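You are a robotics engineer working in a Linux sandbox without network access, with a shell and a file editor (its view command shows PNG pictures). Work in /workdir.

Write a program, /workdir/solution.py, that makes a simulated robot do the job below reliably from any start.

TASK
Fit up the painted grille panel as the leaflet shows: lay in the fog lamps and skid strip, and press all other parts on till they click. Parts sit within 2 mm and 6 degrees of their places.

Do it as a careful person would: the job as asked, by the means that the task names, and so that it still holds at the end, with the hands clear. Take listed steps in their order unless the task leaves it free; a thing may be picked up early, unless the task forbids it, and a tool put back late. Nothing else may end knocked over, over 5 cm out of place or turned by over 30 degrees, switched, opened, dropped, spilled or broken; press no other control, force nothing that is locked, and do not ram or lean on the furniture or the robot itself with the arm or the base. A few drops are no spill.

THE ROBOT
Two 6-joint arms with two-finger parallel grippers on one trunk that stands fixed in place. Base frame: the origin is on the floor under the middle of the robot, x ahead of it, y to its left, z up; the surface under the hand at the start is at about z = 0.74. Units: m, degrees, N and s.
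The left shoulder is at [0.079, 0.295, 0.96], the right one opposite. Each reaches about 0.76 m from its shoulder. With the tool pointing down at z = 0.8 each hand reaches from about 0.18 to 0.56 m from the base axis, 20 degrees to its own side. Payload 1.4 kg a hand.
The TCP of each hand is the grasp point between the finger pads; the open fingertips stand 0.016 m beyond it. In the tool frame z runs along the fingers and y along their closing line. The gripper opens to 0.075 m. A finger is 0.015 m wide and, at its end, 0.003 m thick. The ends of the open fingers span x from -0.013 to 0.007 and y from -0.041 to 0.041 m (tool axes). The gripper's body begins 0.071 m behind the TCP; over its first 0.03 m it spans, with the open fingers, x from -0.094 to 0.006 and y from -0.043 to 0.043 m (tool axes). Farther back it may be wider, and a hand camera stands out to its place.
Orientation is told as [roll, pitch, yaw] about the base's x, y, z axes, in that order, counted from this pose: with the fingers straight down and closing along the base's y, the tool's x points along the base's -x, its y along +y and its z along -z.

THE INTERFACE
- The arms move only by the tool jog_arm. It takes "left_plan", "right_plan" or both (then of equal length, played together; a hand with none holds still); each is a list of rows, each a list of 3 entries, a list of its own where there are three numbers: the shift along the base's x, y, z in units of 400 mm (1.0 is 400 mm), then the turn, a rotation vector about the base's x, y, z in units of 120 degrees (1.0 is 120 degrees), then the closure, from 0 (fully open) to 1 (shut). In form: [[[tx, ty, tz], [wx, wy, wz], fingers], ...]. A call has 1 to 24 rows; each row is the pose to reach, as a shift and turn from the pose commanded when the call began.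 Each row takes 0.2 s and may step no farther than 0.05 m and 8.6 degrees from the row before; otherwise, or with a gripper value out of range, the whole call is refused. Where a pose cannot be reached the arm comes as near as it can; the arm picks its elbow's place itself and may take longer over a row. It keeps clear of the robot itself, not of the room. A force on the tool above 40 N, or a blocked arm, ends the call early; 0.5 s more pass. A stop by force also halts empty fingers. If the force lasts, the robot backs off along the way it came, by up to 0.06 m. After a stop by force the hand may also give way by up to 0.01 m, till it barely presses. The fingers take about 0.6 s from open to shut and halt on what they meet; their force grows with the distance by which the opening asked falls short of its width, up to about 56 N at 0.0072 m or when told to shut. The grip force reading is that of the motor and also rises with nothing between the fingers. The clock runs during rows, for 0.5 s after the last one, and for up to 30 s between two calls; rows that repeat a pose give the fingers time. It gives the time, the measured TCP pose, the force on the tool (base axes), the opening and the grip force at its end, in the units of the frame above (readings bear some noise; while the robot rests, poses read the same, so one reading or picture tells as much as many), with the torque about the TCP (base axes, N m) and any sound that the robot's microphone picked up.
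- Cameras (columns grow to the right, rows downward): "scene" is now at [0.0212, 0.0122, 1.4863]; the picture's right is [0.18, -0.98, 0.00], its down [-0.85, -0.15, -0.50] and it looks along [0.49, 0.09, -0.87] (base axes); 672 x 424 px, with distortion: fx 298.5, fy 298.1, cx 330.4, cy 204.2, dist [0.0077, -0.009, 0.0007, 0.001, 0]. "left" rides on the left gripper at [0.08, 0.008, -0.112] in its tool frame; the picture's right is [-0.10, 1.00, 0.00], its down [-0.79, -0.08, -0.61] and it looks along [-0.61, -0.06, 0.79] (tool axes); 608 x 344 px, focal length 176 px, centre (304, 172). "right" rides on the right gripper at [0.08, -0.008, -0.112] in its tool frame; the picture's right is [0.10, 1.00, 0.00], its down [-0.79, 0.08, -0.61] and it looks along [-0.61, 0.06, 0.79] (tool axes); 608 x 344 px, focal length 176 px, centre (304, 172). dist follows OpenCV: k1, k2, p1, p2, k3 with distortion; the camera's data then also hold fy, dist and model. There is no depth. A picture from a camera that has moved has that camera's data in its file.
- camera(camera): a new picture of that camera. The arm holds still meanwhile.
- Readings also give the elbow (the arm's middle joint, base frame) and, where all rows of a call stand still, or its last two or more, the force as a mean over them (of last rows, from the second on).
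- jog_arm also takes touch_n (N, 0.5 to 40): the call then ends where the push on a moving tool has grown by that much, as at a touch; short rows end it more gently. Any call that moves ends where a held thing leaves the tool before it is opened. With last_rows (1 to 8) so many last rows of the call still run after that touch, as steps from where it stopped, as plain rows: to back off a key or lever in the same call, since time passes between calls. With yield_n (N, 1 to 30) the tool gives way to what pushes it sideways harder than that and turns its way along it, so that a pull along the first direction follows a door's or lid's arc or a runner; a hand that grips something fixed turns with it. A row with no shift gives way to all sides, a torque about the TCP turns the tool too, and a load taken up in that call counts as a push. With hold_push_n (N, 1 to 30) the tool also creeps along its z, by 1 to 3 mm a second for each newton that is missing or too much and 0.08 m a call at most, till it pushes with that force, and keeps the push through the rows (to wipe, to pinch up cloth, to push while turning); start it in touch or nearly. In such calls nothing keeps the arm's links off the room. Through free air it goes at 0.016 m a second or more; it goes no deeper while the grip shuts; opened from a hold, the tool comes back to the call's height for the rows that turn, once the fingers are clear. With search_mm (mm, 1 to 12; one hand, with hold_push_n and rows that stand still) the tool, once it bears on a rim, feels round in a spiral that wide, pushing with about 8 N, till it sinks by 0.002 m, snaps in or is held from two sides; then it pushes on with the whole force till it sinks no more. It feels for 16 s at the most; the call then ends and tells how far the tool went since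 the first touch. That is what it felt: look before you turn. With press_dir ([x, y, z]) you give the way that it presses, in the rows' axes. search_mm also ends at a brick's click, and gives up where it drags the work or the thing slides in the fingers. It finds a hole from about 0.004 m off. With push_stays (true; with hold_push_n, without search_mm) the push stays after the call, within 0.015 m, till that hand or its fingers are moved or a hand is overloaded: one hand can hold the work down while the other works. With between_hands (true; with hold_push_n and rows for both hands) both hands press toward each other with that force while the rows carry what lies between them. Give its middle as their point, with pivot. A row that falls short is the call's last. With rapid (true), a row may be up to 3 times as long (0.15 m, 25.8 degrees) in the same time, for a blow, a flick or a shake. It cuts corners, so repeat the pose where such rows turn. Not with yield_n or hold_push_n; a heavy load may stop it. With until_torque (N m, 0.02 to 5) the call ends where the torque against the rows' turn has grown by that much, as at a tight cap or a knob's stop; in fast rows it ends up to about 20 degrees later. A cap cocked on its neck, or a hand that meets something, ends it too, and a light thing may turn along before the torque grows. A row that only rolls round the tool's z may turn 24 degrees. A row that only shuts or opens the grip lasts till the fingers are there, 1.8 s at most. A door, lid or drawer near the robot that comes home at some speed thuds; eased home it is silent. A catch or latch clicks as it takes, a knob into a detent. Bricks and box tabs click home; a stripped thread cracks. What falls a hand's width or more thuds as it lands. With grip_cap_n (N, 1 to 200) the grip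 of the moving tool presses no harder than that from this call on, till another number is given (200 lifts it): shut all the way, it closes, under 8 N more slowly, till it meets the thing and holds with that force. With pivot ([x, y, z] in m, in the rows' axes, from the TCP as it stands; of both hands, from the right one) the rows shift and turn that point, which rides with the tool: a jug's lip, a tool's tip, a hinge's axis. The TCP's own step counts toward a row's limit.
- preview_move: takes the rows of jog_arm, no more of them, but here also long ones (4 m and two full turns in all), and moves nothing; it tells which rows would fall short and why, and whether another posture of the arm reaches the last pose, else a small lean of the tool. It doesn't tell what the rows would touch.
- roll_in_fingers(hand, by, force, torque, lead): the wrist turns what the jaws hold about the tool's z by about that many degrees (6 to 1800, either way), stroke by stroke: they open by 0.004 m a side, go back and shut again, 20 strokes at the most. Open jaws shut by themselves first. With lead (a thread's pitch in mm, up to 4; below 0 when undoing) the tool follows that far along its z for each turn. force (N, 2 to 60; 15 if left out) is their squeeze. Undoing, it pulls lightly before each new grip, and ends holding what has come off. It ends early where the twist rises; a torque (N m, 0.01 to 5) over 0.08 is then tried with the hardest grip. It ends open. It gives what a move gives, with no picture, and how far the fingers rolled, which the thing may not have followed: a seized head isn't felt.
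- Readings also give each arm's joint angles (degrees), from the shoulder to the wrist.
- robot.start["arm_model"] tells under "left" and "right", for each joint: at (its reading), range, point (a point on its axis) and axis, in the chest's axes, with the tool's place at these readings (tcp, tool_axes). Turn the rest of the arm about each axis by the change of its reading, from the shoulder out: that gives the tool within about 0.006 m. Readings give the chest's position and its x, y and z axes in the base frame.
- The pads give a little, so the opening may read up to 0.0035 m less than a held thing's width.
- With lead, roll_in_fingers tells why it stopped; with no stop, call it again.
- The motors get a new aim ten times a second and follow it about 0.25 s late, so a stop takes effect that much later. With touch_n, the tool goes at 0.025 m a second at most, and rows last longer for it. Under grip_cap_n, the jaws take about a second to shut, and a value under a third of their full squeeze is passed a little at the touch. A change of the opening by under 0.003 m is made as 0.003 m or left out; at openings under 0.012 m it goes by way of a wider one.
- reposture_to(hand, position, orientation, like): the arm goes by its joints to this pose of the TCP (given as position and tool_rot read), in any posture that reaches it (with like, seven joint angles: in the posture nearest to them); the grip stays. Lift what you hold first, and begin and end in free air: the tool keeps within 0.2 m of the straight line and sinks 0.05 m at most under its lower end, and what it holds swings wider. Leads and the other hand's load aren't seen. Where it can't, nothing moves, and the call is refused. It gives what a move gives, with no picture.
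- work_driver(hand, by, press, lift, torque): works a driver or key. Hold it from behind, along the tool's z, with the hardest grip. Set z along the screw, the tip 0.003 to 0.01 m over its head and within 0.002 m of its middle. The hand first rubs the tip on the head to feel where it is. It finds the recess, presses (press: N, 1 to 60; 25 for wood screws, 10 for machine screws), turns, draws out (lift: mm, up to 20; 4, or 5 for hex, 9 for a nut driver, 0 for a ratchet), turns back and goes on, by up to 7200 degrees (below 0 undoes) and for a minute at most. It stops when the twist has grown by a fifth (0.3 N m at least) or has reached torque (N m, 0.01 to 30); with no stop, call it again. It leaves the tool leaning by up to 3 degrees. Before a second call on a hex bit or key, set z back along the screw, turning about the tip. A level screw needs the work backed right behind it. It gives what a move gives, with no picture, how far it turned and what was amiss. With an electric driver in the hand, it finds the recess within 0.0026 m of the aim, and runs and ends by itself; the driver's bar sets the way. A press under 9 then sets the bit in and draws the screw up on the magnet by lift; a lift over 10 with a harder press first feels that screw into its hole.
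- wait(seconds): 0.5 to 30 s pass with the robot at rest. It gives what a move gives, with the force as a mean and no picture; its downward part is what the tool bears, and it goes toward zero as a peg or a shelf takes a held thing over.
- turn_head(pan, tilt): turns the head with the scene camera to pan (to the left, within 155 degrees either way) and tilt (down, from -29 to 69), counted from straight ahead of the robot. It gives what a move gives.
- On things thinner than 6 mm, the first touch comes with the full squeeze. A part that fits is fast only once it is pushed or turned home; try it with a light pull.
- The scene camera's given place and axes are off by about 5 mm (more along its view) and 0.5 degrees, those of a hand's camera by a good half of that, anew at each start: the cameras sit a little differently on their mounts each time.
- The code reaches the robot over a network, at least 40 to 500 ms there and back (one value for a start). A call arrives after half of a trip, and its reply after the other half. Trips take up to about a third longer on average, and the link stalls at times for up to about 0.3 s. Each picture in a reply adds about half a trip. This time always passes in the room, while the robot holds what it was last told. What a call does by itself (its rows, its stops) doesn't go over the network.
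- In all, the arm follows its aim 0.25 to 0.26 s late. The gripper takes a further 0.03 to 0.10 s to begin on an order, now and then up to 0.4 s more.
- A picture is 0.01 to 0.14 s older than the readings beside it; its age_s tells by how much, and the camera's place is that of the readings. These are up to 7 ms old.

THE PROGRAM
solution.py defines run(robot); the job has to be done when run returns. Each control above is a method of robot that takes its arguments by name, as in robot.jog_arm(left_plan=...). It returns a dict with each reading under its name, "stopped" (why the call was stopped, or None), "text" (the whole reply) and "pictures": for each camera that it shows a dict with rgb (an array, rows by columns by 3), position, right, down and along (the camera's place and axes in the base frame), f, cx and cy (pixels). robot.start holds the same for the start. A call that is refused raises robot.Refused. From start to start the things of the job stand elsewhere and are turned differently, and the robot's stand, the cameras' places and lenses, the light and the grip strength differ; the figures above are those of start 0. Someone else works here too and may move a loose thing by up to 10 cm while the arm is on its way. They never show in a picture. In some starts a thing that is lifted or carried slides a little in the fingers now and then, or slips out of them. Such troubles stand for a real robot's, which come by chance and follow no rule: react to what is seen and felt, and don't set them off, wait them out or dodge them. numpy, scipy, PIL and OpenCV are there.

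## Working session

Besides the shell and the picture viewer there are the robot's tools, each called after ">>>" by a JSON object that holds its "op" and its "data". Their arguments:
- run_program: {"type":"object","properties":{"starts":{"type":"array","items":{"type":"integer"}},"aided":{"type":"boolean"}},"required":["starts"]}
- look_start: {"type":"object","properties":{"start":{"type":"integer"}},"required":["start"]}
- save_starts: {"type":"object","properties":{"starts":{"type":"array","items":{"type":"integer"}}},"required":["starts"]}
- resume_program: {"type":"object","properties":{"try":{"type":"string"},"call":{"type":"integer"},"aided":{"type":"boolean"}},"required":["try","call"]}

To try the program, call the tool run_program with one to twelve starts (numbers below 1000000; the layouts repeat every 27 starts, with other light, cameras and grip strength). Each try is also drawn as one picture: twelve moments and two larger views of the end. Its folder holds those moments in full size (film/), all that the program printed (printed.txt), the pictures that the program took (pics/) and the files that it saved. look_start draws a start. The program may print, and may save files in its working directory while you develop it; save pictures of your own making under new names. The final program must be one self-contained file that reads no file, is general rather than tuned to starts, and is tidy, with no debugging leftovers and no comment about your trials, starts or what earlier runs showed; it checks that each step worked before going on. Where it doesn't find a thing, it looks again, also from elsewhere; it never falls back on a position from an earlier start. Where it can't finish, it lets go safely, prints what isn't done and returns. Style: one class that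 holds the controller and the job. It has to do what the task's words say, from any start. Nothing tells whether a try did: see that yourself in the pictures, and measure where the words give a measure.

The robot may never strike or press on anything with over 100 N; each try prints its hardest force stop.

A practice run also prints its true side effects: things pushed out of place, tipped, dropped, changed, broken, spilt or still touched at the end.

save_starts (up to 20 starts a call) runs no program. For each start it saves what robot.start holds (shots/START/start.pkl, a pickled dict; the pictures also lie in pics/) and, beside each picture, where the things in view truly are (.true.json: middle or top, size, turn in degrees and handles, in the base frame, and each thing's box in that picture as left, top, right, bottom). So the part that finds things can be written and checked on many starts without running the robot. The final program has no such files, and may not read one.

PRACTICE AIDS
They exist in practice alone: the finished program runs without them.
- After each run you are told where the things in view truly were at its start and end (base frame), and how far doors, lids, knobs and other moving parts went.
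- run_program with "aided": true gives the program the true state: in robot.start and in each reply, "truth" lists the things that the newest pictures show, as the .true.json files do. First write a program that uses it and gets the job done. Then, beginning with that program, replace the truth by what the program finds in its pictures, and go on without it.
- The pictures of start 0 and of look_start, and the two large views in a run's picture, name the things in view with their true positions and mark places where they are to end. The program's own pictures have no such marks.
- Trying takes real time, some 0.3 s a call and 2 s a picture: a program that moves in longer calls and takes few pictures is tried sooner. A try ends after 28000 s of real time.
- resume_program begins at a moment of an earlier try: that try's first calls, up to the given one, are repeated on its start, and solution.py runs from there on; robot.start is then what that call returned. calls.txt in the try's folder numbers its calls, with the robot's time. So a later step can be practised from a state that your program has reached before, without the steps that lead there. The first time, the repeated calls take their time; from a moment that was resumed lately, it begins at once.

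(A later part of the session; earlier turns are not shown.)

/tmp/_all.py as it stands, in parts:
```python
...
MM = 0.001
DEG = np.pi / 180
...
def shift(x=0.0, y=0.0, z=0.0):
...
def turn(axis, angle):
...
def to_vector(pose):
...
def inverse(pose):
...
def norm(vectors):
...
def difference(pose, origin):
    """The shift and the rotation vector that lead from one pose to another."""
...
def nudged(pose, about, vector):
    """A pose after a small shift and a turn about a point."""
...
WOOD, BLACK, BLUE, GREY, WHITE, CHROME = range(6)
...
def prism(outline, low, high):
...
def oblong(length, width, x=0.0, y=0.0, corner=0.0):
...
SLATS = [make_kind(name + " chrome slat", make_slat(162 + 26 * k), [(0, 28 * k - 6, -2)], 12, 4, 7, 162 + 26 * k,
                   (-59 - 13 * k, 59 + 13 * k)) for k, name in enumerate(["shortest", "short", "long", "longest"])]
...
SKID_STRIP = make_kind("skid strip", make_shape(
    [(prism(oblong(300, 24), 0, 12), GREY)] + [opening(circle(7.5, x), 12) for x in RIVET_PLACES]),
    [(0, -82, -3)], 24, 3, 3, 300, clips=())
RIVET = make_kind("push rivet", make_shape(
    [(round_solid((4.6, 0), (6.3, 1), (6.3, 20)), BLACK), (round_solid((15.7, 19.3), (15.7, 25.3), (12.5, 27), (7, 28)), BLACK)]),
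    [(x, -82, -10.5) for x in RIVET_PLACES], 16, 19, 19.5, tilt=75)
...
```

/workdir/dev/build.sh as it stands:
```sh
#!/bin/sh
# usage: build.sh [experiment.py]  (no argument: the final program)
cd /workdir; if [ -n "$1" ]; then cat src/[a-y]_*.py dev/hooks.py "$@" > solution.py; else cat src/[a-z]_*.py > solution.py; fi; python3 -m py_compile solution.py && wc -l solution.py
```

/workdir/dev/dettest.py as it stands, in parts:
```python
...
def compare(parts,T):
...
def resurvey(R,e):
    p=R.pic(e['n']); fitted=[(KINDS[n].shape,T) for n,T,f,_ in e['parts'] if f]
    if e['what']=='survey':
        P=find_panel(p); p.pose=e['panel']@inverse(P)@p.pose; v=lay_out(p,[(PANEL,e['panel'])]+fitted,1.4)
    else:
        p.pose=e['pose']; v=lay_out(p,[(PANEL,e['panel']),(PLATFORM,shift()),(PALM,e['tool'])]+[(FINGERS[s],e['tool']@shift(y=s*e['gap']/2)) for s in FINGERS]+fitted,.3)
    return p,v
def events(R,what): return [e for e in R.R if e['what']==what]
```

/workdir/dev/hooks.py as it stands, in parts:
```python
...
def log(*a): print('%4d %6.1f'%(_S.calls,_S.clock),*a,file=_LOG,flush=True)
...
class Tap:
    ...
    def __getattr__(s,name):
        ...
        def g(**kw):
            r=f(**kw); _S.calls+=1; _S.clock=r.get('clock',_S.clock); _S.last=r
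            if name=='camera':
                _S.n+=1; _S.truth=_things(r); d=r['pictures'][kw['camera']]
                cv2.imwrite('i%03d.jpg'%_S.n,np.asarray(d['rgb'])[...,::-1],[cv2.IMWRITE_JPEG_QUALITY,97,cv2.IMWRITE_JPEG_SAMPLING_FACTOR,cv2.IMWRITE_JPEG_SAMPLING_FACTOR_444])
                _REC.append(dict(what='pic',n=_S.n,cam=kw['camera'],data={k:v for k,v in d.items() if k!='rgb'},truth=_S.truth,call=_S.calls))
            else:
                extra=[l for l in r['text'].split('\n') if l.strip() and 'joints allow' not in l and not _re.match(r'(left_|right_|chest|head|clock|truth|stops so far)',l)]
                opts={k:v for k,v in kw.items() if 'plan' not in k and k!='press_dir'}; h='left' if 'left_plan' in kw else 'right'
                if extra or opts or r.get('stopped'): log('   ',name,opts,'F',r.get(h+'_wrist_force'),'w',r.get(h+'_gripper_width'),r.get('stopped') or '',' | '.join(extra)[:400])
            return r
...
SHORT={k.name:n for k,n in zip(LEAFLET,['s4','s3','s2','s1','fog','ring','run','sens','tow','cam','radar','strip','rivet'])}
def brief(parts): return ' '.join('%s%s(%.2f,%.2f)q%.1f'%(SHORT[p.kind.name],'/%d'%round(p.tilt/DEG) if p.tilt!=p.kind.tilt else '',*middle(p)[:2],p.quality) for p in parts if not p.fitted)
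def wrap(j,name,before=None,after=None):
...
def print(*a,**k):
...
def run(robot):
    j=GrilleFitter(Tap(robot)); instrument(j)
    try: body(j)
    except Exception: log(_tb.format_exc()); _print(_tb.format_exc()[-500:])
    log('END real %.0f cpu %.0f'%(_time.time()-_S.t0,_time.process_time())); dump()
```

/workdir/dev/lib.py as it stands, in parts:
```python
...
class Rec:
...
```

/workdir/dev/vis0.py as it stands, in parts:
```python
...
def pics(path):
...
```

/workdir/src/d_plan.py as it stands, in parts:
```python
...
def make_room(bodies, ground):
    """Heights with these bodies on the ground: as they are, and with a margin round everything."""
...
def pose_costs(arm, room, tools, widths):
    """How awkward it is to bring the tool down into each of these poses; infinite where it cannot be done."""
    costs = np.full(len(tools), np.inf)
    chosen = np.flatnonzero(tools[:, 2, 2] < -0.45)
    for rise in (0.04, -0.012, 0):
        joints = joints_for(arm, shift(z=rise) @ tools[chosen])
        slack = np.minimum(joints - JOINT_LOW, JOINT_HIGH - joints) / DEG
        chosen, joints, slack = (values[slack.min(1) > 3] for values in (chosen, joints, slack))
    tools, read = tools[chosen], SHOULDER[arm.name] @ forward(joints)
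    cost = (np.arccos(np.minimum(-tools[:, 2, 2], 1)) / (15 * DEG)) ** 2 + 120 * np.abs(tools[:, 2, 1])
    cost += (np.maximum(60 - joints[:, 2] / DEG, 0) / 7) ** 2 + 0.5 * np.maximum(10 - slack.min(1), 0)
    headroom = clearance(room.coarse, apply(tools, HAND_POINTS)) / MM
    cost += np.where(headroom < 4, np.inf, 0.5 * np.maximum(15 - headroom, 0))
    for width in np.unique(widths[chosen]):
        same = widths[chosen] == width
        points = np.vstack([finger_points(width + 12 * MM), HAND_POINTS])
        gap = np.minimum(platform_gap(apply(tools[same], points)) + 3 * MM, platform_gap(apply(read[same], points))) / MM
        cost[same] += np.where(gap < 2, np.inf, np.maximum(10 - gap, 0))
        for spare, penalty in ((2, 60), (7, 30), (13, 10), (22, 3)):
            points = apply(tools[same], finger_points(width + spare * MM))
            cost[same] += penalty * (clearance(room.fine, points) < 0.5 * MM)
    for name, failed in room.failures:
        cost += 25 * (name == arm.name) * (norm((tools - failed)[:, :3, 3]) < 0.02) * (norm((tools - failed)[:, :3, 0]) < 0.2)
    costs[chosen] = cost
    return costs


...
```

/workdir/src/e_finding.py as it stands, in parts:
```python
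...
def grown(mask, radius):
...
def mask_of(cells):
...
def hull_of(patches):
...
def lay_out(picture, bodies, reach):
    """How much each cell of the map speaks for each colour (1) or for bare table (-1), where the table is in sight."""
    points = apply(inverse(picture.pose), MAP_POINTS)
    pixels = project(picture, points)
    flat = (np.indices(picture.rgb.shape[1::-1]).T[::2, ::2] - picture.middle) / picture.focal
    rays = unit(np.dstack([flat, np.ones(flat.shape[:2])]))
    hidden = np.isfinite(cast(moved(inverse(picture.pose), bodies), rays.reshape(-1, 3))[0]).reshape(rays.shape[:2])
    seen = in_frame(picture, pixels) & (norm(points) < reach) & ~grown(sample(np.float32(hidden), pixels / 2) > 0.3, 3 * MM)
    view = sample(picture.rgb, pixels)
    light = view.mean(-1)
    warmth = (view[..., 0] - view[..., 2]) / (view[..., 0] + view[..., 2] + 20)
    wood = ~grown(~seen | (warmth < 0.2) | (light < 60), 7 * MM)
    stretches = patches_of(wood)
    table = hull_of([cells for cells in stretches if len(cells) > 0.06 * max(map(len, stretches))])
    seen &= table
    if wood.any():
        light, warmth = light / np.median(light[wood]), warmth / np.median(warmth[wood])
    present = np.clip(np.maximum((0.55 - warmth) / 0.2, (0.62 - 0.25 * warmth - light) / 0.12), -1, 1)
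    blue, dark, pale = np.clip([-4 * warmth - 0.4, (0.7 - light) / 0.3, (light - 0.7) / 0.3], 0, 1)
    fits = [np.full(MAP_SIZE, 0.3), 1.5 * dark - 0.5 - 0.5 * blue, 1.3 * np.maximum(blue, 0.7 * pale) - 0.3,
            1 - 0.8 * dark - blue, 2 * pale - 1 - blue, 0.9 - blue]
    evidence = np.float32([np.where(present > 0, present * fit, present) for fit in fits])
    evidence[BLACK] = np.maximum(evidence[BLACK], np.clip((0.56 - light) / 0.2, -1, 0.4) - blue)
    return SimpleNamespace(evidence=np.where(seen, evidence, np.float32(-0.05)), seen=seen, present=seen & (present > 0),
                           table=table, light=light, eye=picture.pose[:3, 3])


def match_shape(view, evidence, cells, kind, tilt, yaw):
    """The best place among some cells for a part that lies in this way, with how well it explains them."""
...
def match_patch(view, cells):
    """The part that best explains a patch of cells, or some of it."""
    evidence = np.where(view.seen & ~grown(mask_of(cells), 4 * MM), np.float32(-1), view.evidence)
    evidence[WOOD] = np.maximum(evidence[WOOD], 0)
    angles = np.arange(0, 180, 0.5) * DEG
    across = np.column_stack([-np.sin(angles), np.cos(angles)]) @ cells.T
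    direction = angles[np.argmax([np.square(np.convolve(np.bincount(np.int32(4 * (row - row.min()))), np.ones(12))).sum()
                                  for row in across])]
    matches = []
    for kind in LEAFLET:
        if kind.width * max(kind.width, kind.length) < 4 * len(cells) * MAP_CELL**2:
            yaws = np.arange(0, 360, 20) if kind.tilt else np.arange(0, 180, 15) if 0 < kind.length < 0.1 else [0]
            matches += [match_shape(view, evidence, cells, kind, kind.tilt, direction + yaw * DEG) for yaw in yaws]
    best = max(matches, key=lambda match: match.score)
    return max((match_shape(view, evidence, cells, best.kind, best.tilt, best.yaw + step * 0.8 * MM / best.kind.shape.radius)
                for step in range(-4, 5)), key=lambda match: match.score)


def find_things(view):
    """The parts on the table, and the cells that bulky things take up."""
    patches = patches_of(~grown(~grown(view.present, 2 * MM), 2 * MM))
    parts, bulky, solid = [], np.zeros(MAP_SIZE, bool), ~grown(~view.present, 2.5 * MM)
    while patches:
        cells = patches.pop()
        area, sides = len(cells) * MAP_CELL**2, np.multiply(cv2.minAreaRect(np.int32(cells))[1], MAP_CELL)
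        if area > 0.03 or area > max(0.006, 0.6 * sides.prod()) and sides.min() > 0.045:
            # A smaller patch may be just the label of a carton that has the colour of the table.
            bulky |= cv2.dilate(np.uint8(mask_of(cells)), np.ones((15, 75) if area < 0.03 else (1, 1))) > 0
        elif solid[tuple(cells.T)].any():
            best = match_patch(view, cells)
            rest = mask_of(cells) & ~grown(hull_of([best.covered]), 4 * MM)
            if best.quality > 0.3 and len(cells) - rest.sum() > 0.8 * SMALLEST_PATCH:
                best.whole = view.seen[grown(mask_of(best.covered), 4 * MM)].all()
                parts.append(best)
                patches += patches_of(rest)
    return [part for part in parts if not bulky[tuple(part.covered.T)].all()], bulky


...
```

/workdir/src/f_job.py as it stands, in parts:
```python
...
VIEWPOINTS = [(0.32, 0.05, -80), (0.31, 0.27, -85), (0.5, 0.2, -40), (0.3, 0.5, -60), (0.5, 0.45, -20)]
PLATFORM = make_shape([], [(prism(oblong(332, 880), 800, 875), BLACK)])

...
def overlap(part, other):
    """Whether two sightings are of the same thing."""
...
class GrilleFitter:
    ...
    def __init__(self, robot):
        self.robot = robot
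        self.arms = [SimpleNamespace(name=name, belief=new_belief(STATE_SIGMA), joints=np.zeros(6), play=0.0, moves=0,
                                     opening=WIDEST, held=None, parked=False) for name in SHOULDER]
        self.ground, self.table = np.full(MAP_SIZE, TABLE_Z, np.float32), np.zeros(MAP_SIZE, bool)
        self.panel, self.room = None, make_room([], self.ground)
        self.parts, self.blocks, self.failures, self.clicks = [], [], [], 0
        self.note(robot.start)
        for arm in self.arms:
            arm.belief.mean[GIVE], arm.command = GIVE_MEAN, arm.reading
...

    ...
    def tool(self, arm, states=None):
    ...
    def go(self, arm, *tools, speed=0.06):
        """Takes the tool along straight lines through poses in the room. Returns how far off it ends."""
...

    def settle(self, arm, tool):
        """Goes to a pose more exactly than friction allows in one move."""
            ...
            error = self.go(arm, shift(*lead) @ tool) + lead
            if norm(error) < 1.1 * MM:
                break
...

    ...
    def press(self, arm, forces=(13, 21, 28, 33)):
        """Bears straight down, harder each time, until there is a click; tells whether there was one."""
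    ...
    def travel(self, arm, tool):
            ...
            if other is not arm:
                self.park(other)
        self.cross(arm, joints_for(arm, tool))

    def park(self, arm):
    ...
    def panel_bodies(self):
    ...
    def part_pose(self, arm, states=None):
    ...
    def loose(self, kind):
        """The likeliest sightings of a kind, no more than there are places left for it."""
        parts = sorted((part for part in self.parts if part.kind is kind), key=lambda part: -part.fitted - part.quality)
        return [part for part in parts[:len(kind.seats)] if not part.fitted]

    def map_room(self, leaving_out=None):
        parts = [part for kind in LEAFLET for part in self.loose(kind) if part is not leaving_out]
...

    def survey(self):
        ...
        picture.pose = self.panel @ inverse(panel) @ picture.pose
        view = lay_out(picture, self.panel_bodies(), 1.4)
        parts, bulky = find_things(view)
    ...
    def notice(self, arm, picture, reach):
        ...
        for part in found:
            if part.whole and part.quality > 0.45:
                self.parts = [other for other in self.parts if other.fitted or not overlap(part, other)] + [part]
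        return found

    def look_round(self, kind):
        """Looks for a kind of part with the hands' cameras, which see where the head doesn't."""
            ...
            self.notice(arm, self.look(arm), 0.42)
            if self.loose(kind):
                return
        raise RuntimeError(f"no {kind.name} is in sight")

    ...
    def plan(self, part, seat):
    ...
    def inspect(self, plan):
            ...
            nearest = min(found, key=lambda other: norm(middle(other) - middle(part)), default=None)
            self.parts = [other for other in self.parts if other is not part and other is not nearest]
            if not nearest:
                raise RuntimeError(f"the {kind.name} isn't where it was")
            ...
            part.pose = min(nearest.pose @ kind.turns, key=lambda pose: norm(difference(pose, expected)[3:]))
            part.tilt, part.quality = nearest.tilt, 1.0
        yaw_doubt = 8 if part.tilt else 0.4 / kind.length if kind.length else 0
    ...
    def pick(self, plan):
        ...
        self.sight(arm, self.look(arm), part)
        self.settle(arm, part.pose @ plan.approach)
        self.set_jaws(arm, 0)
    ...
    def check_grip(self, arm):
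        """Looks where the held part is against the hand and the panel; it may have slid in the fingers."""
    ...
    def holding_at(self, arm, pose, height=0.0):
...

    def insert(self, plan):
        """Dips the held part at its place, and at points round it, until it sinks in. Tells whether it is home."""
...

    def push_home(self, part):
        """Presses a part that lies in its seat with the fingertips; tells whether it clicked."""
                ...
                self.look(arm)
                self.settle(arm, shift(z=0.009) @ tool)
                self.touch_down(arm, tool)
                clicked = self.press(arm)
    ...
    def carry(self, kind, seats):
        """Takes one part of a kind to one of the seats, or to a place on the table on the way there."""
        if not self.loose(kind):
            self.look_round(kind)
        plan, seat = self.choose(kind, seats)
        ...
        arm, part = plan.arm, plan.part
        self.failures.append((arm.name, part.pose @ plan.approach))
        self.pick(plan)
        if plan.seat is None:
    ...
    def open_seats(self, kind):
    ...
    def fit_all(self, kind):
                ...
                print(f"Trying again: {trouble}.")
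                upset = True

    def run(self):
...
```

View /workdir/v/a.png

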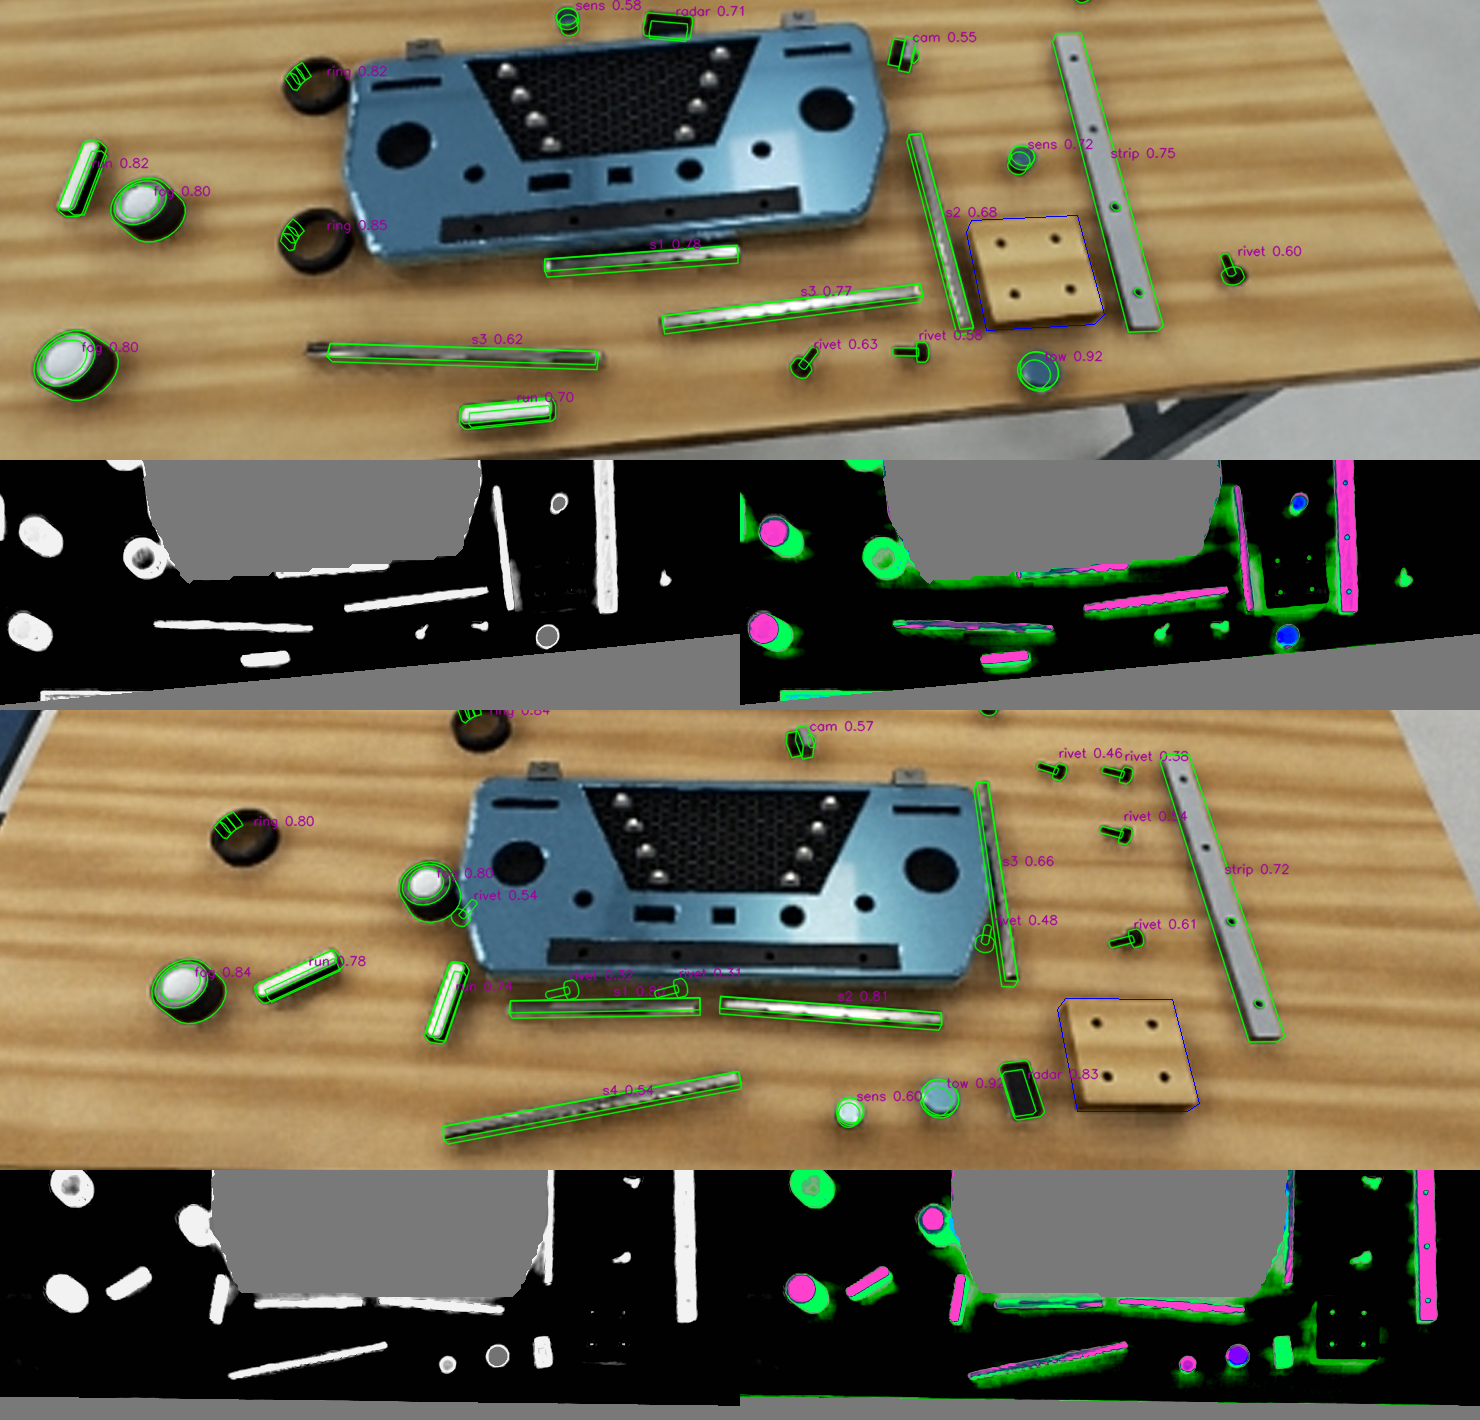

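```bash
cd /workdir && python3 - <<'E'
s=open('src/e_finding.py').read()
s=s.replace("    return SimpleNamespace(evidence=np.where(seen","    evidence[CHROME] = np.maximum(evidence[CHROME], cv2.dilate(evidence[CHROME], np.ones((3, 3))) - 0.6)\n    return SimpleNamespace(evidence=np.where(seen")
s=s.replace('''    best = max(matches, key=lambda match: match.score)
    return max((match_shape(view, evidence, cells, best.kind, best.tilt, best.yaw + step * 0.8 * MM / best.kind.shape.radius)
                for step in range(-4, 5)), key=lambda match: match.score)
''','''    return max((match_shape(view, evidence, cells, good.kind, good.tilt, good.yaw + step * 0.8 * MM / good.kind.shape.radius)
                for good in sorted(matches, key=lambda match: -match.score)[:3] for step in range(-4, 5)),
               key=lambda match: match.score)
''')
s=s.replace('''                best.whole = view.seen[grown(mask_of(best.covered), 4 * MM)].all()
''','''                round_it = grown(hull_of([best.covered]), 7 * MM) & ~taken
                best.whole = view.seen[taken].all()
                best.merit = best.quality - view.evidence[:, round_it][1:].max(0).mean()
''').replace("            rest = mask_of(cells) & ~grown(hull_of([best.covered]), 4 * MM)\n","            taken = grown(hull_of([best.covered]), 4 * MM)\n            rest = mask_of(cells) & ~taken\n")
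open('src/e_finding.py','w').write(s)

s=open('src/d_plan.py').read()
s=s.replace("np.where(gap < 2, np.inf, np.maximum(10 - gap, 0))","np.where(gap < 2, np.inf, np.maximum(30 - gap, 0))")
s=s.replace("cost += 25 * (name == arm.name) * (norm((tools - failed)[:, :3, 3]) < 0.02) * (norm((tools - failed)[:, :3, 0]) < 0.2)",
"alike = np.exp(-(norm((tools - failed)[:, :3, 0]) / 0.4) ** 2) * (norm((tools - failed)[:, :2, 3]) < 0.025)\n        cost += 50 * (name == arm.name) * alike")
open('src/d_plan.py','w').write(s)

s=open('src/f_job.py').read()
s=s.replace("prism(oblong(332, 880), 800, 875)","prism(oblong(344, 896), 800, 875)")
s=s.replace("lay_out(picture, self.panel_bodies(), 1.4)","lay_out(picture, self.panel_bodies() + [(PLATFORM, shift())], 1.4)")
s=s.replace("-part.fitted - part.quality","(not part.fitted, -part.merit)")
s=s.replace("part.tilt, part.quality = nearest.tilt, 1.0","part.tilt, part.merit = nearest.tilt, nearest.merit + 0.5")
s=s.replace('''            if part.whole and part.quality > 0.45:
                self.parts = [other for other in self.parts if other.fitted or not overlap(part, other)] + [part]
''','''            rivals = [other for other in self.parts if not other.fitted and overlap(part, other)]
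            longer = all(part.kind in SLATS and other.kind.length < part.kind.length for other in rivals)
            if part.quality > 0.45 and (part.whole or longer):
                self.forget(*rivals)
                self.parts.append(part)
                part.merit -= 0.5 * (not part.whole)
''')
s=s.replace('''    def map_room(self''','''    def forget(self, *parts):
        self.parts = [part for part in self.parts if not any(part is other for other in parts)]

    def missing(self, kind):
        """Whether a kind is still to be found. A slat's length is only sure once all slats are told apart."""
        return any(self.open_seats(other) and not self.loose(other) for other in (SLATS if kind in SLATS else [kind]))

    def map_room(self''')
s=s.replace("            self.parts = [other for other in self.parts if other is not part and other is not nearest]\n","            self.forget(part, nearest)\n")
s=s.replace('''            if self.loose(kind):
                return
        raise RuntimeError(f"no {kind.name} is in sight")''','''            if not self.missing(kind):
                break
        if not self.loose(kind):
            raise RuntimeError(f"no {kind.name} is in sight")''')
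s=s.replace("        if not self.loose(kind):\n            self.look_round(kind)","        if self.missing(kind):\n            self.look_round(kind)")
s=s.replace("        self.failures.append((arm.name, part.pose @ plan.approach))\n","")
s=s.replace("                self.park(other)\n","                self.park(other)\n        self.attempt = arm.name, tool\n")
s=s.replace("                upset = True\n","                self.failures.append(self.attempt)\n                upset = True\n")
s=s.replace("self.panel, self.room = None, make_room([], self.ground)","self.panel, self.attempt, self.room = None, None, make_room([], self.ground)")
a=s.index("    def insert("); b=s.index("    def push_home(")
s=s[:a]+'''    def dip(self, arm, pose):
        """Lowers the held part toward a pose until it bears lightly on whatever is there."""
        kind = arm.held.kind
        heights = kind.stub + np.array([4, 3, -18 if kind in SLATS else -13]) * MM
        lift = max(heights[0] - difference(self.part_pose(arm), pose)[2], 0)
        self.go(arm, shift(z=lift) @ self.tool(arm), *[self.holding_at(arm, pose, height) for height in heights], speed=0.035)
        self.check_grip(arm)
        error = to_vector(inverse(pose) @ self.part_pose(arm))
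        if kind is SKID_STRIP and 0.7 * MM < error[2] < 2.2 * MM:
            # One end is in the recess: slide it on till the other one drops in.
            self.go(arm, *[self.holding_at(arm, pose @ shift(x=np.sign(error[4]) * along), -7 * MM) for along in (0, 0.02, 0)])
            self.check_grip(arm)

    def insert(self, plan):
        """Dips the held part at its place, and at points round it, until it sinks in. Tells whether it is home."""
        arm, kind, clicks = plan.arm, plan.part.kind, self.clicks
        upright = not plan.part.tilt and (plan.end @ plan.grip)[2, 2] < -np.cos(35 * DEG) and plan.end[2, 2] > np.cos(6 * DEG)
        self.travel(arm, self.holding_at(arm, plan.end, kind.stub + 0.016))
        self.check_grip(arm)
        self.go(arm, self.holding_at(arm, plan.end, kind.stub + 0.005))
        self.check_grip(arm)
        drift = 0.3 * difference(self.part_pose(arm), plan.end) * [1, 1, 0, 0, 0, 1]
        for dip in range(24):
            aim = plan.end @ shift(*kind.spread * (dip % 16) ** 0.5 * turn("z", 2.4 * dip)[:2, 0])
            self.dip(arm, nudged(aim, aim[:3, 3], -drift))
            error = difference(self.part_pose(arm), aim)
            drift += 0.4 * error * [1, 1, 0, 0, 0, 1]
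            if self.clicks > clicks:
                return True
            if upright and len(kind.clips):
                if error[2] < kind.stub - 2.5 * MM or dip % 6 == 5:
                    self.go(arm, self.holding_at(arm, self.part_pose(arm), -error[2] - 7 * MM), speed=0.035)
                    if self.clicks > clicks or self.press(arm):
                        return True
            elif error[2] < (0.3 if kind is SKID_STRIP else 0.5) * kind.stub:
                self.go(arm, self.holding_at(arm, self.part_pose(arm), -error[2] - 2 * MM), speed=0.035)
                return not len(kind.clips)
        raise RuntimeError(f"the {kind.name} doesn't go in")

'''+s[b:]
s=s.replace("                self.settle(arm, shift(z=0.009) @ tool)\n","                self.settle(arm, shift(z=0.009) @ tool, 2 * MM)\n").replace("def settle(self, arm, tool):","def settle(self, arm, tool, tolerance):").replace("norm(error) < 1.1 * MM","norm(error) < tolerance").replace("self.settle(arm, part.pose @ plan.approach)","self.settle(arm, part.pose @ plan.approach, 1.3 * MM)")
open('src/f_job.py','w').write(s)

s=open('dev/hooks.py').read()
s=s.replace("            r=f(**kw); _S.calls+=1;","            if _time.time()-_S.t0>CAP: raise TimeoutError('cap')\n            r=f(**kw); _S.calls+=1;").replace("p.quality) for","p.merit) for").replace("    except Exception: log(","    except TimeoutError: log('CAP')\n    except Exception: log(").replace("if extra or opts or r.get","if extra or r.get")
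open('dev/hooks.py','w').write(s)
E
cat > dev/full.py <<'E'
CAP=1500
def body(j): j.run()
E
sed -i "s/v=lay_out(p,\[(PANEL,e\['panel'\])\]+fitted,1.4)/v=lay_out(p,[(PANEL,e['panel']),(PLATFORM,shift())]+fitted,1.4)/" dev/dettest.py
cat > /tmp/a.py <<'E'
exec(open('/workdir/dev/dettest.py').read())
for r in ('013_start0','013_start7'):
    R=Rec(r)
    for e in events(R,'survey')[:5:2]:
        p,v=resurvey(R,e); parts,tall=find_things(v); print(r,compare(parts,R.pics[e['n']]['truth']),['%.1f'%q.merit for q in parts if q.kind is RIVET])
E
timeout 100 python3 /tmp/a.py; dev/build.sh dev/full.py
```

```text
013_start0 ['extra rivet 0.39', 'extra rivet 0.60', 'extra rivet 0.58', 'extra rivet 0.63'] ['1.4', '1.6', '1.5', '1.5']
013_start0 ['miss strip*', 'extra rivet 0.42', 'extra rivet 0.62'] ['1.4', '1.5']
013_start0 ['miss strip*', 'extra rivet 0.63'] ['1.5']
013_start7 ['extra rivet 0.46', 'extra rivet 0.38', 'extra rivet 0.56', 'extra rivet 0.52', 'extra rivet 0.61', 'extra rivet 0.48', 'extra rivet 0.31', 'extra rivet 0.32'] ['1.4', '1.3', '1.5', '0.3', '1.5', '0.2', '-0.0', '0.0']
013_start7 ['miss strip*', 'extra rivet 0.36', 'extra rivet 0.48', 'extra rivet 0.56', 'extra rivet 0.30'] ['1.3', '0.2', '0.2', '-0.1']
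013_start7 ['miss strip*', 'extra rivet 0.64', 'extra rivet 0.58', 'extra rivet 0.48'] ['1.6', '1.5', '0.1']
1425 solution.py
```

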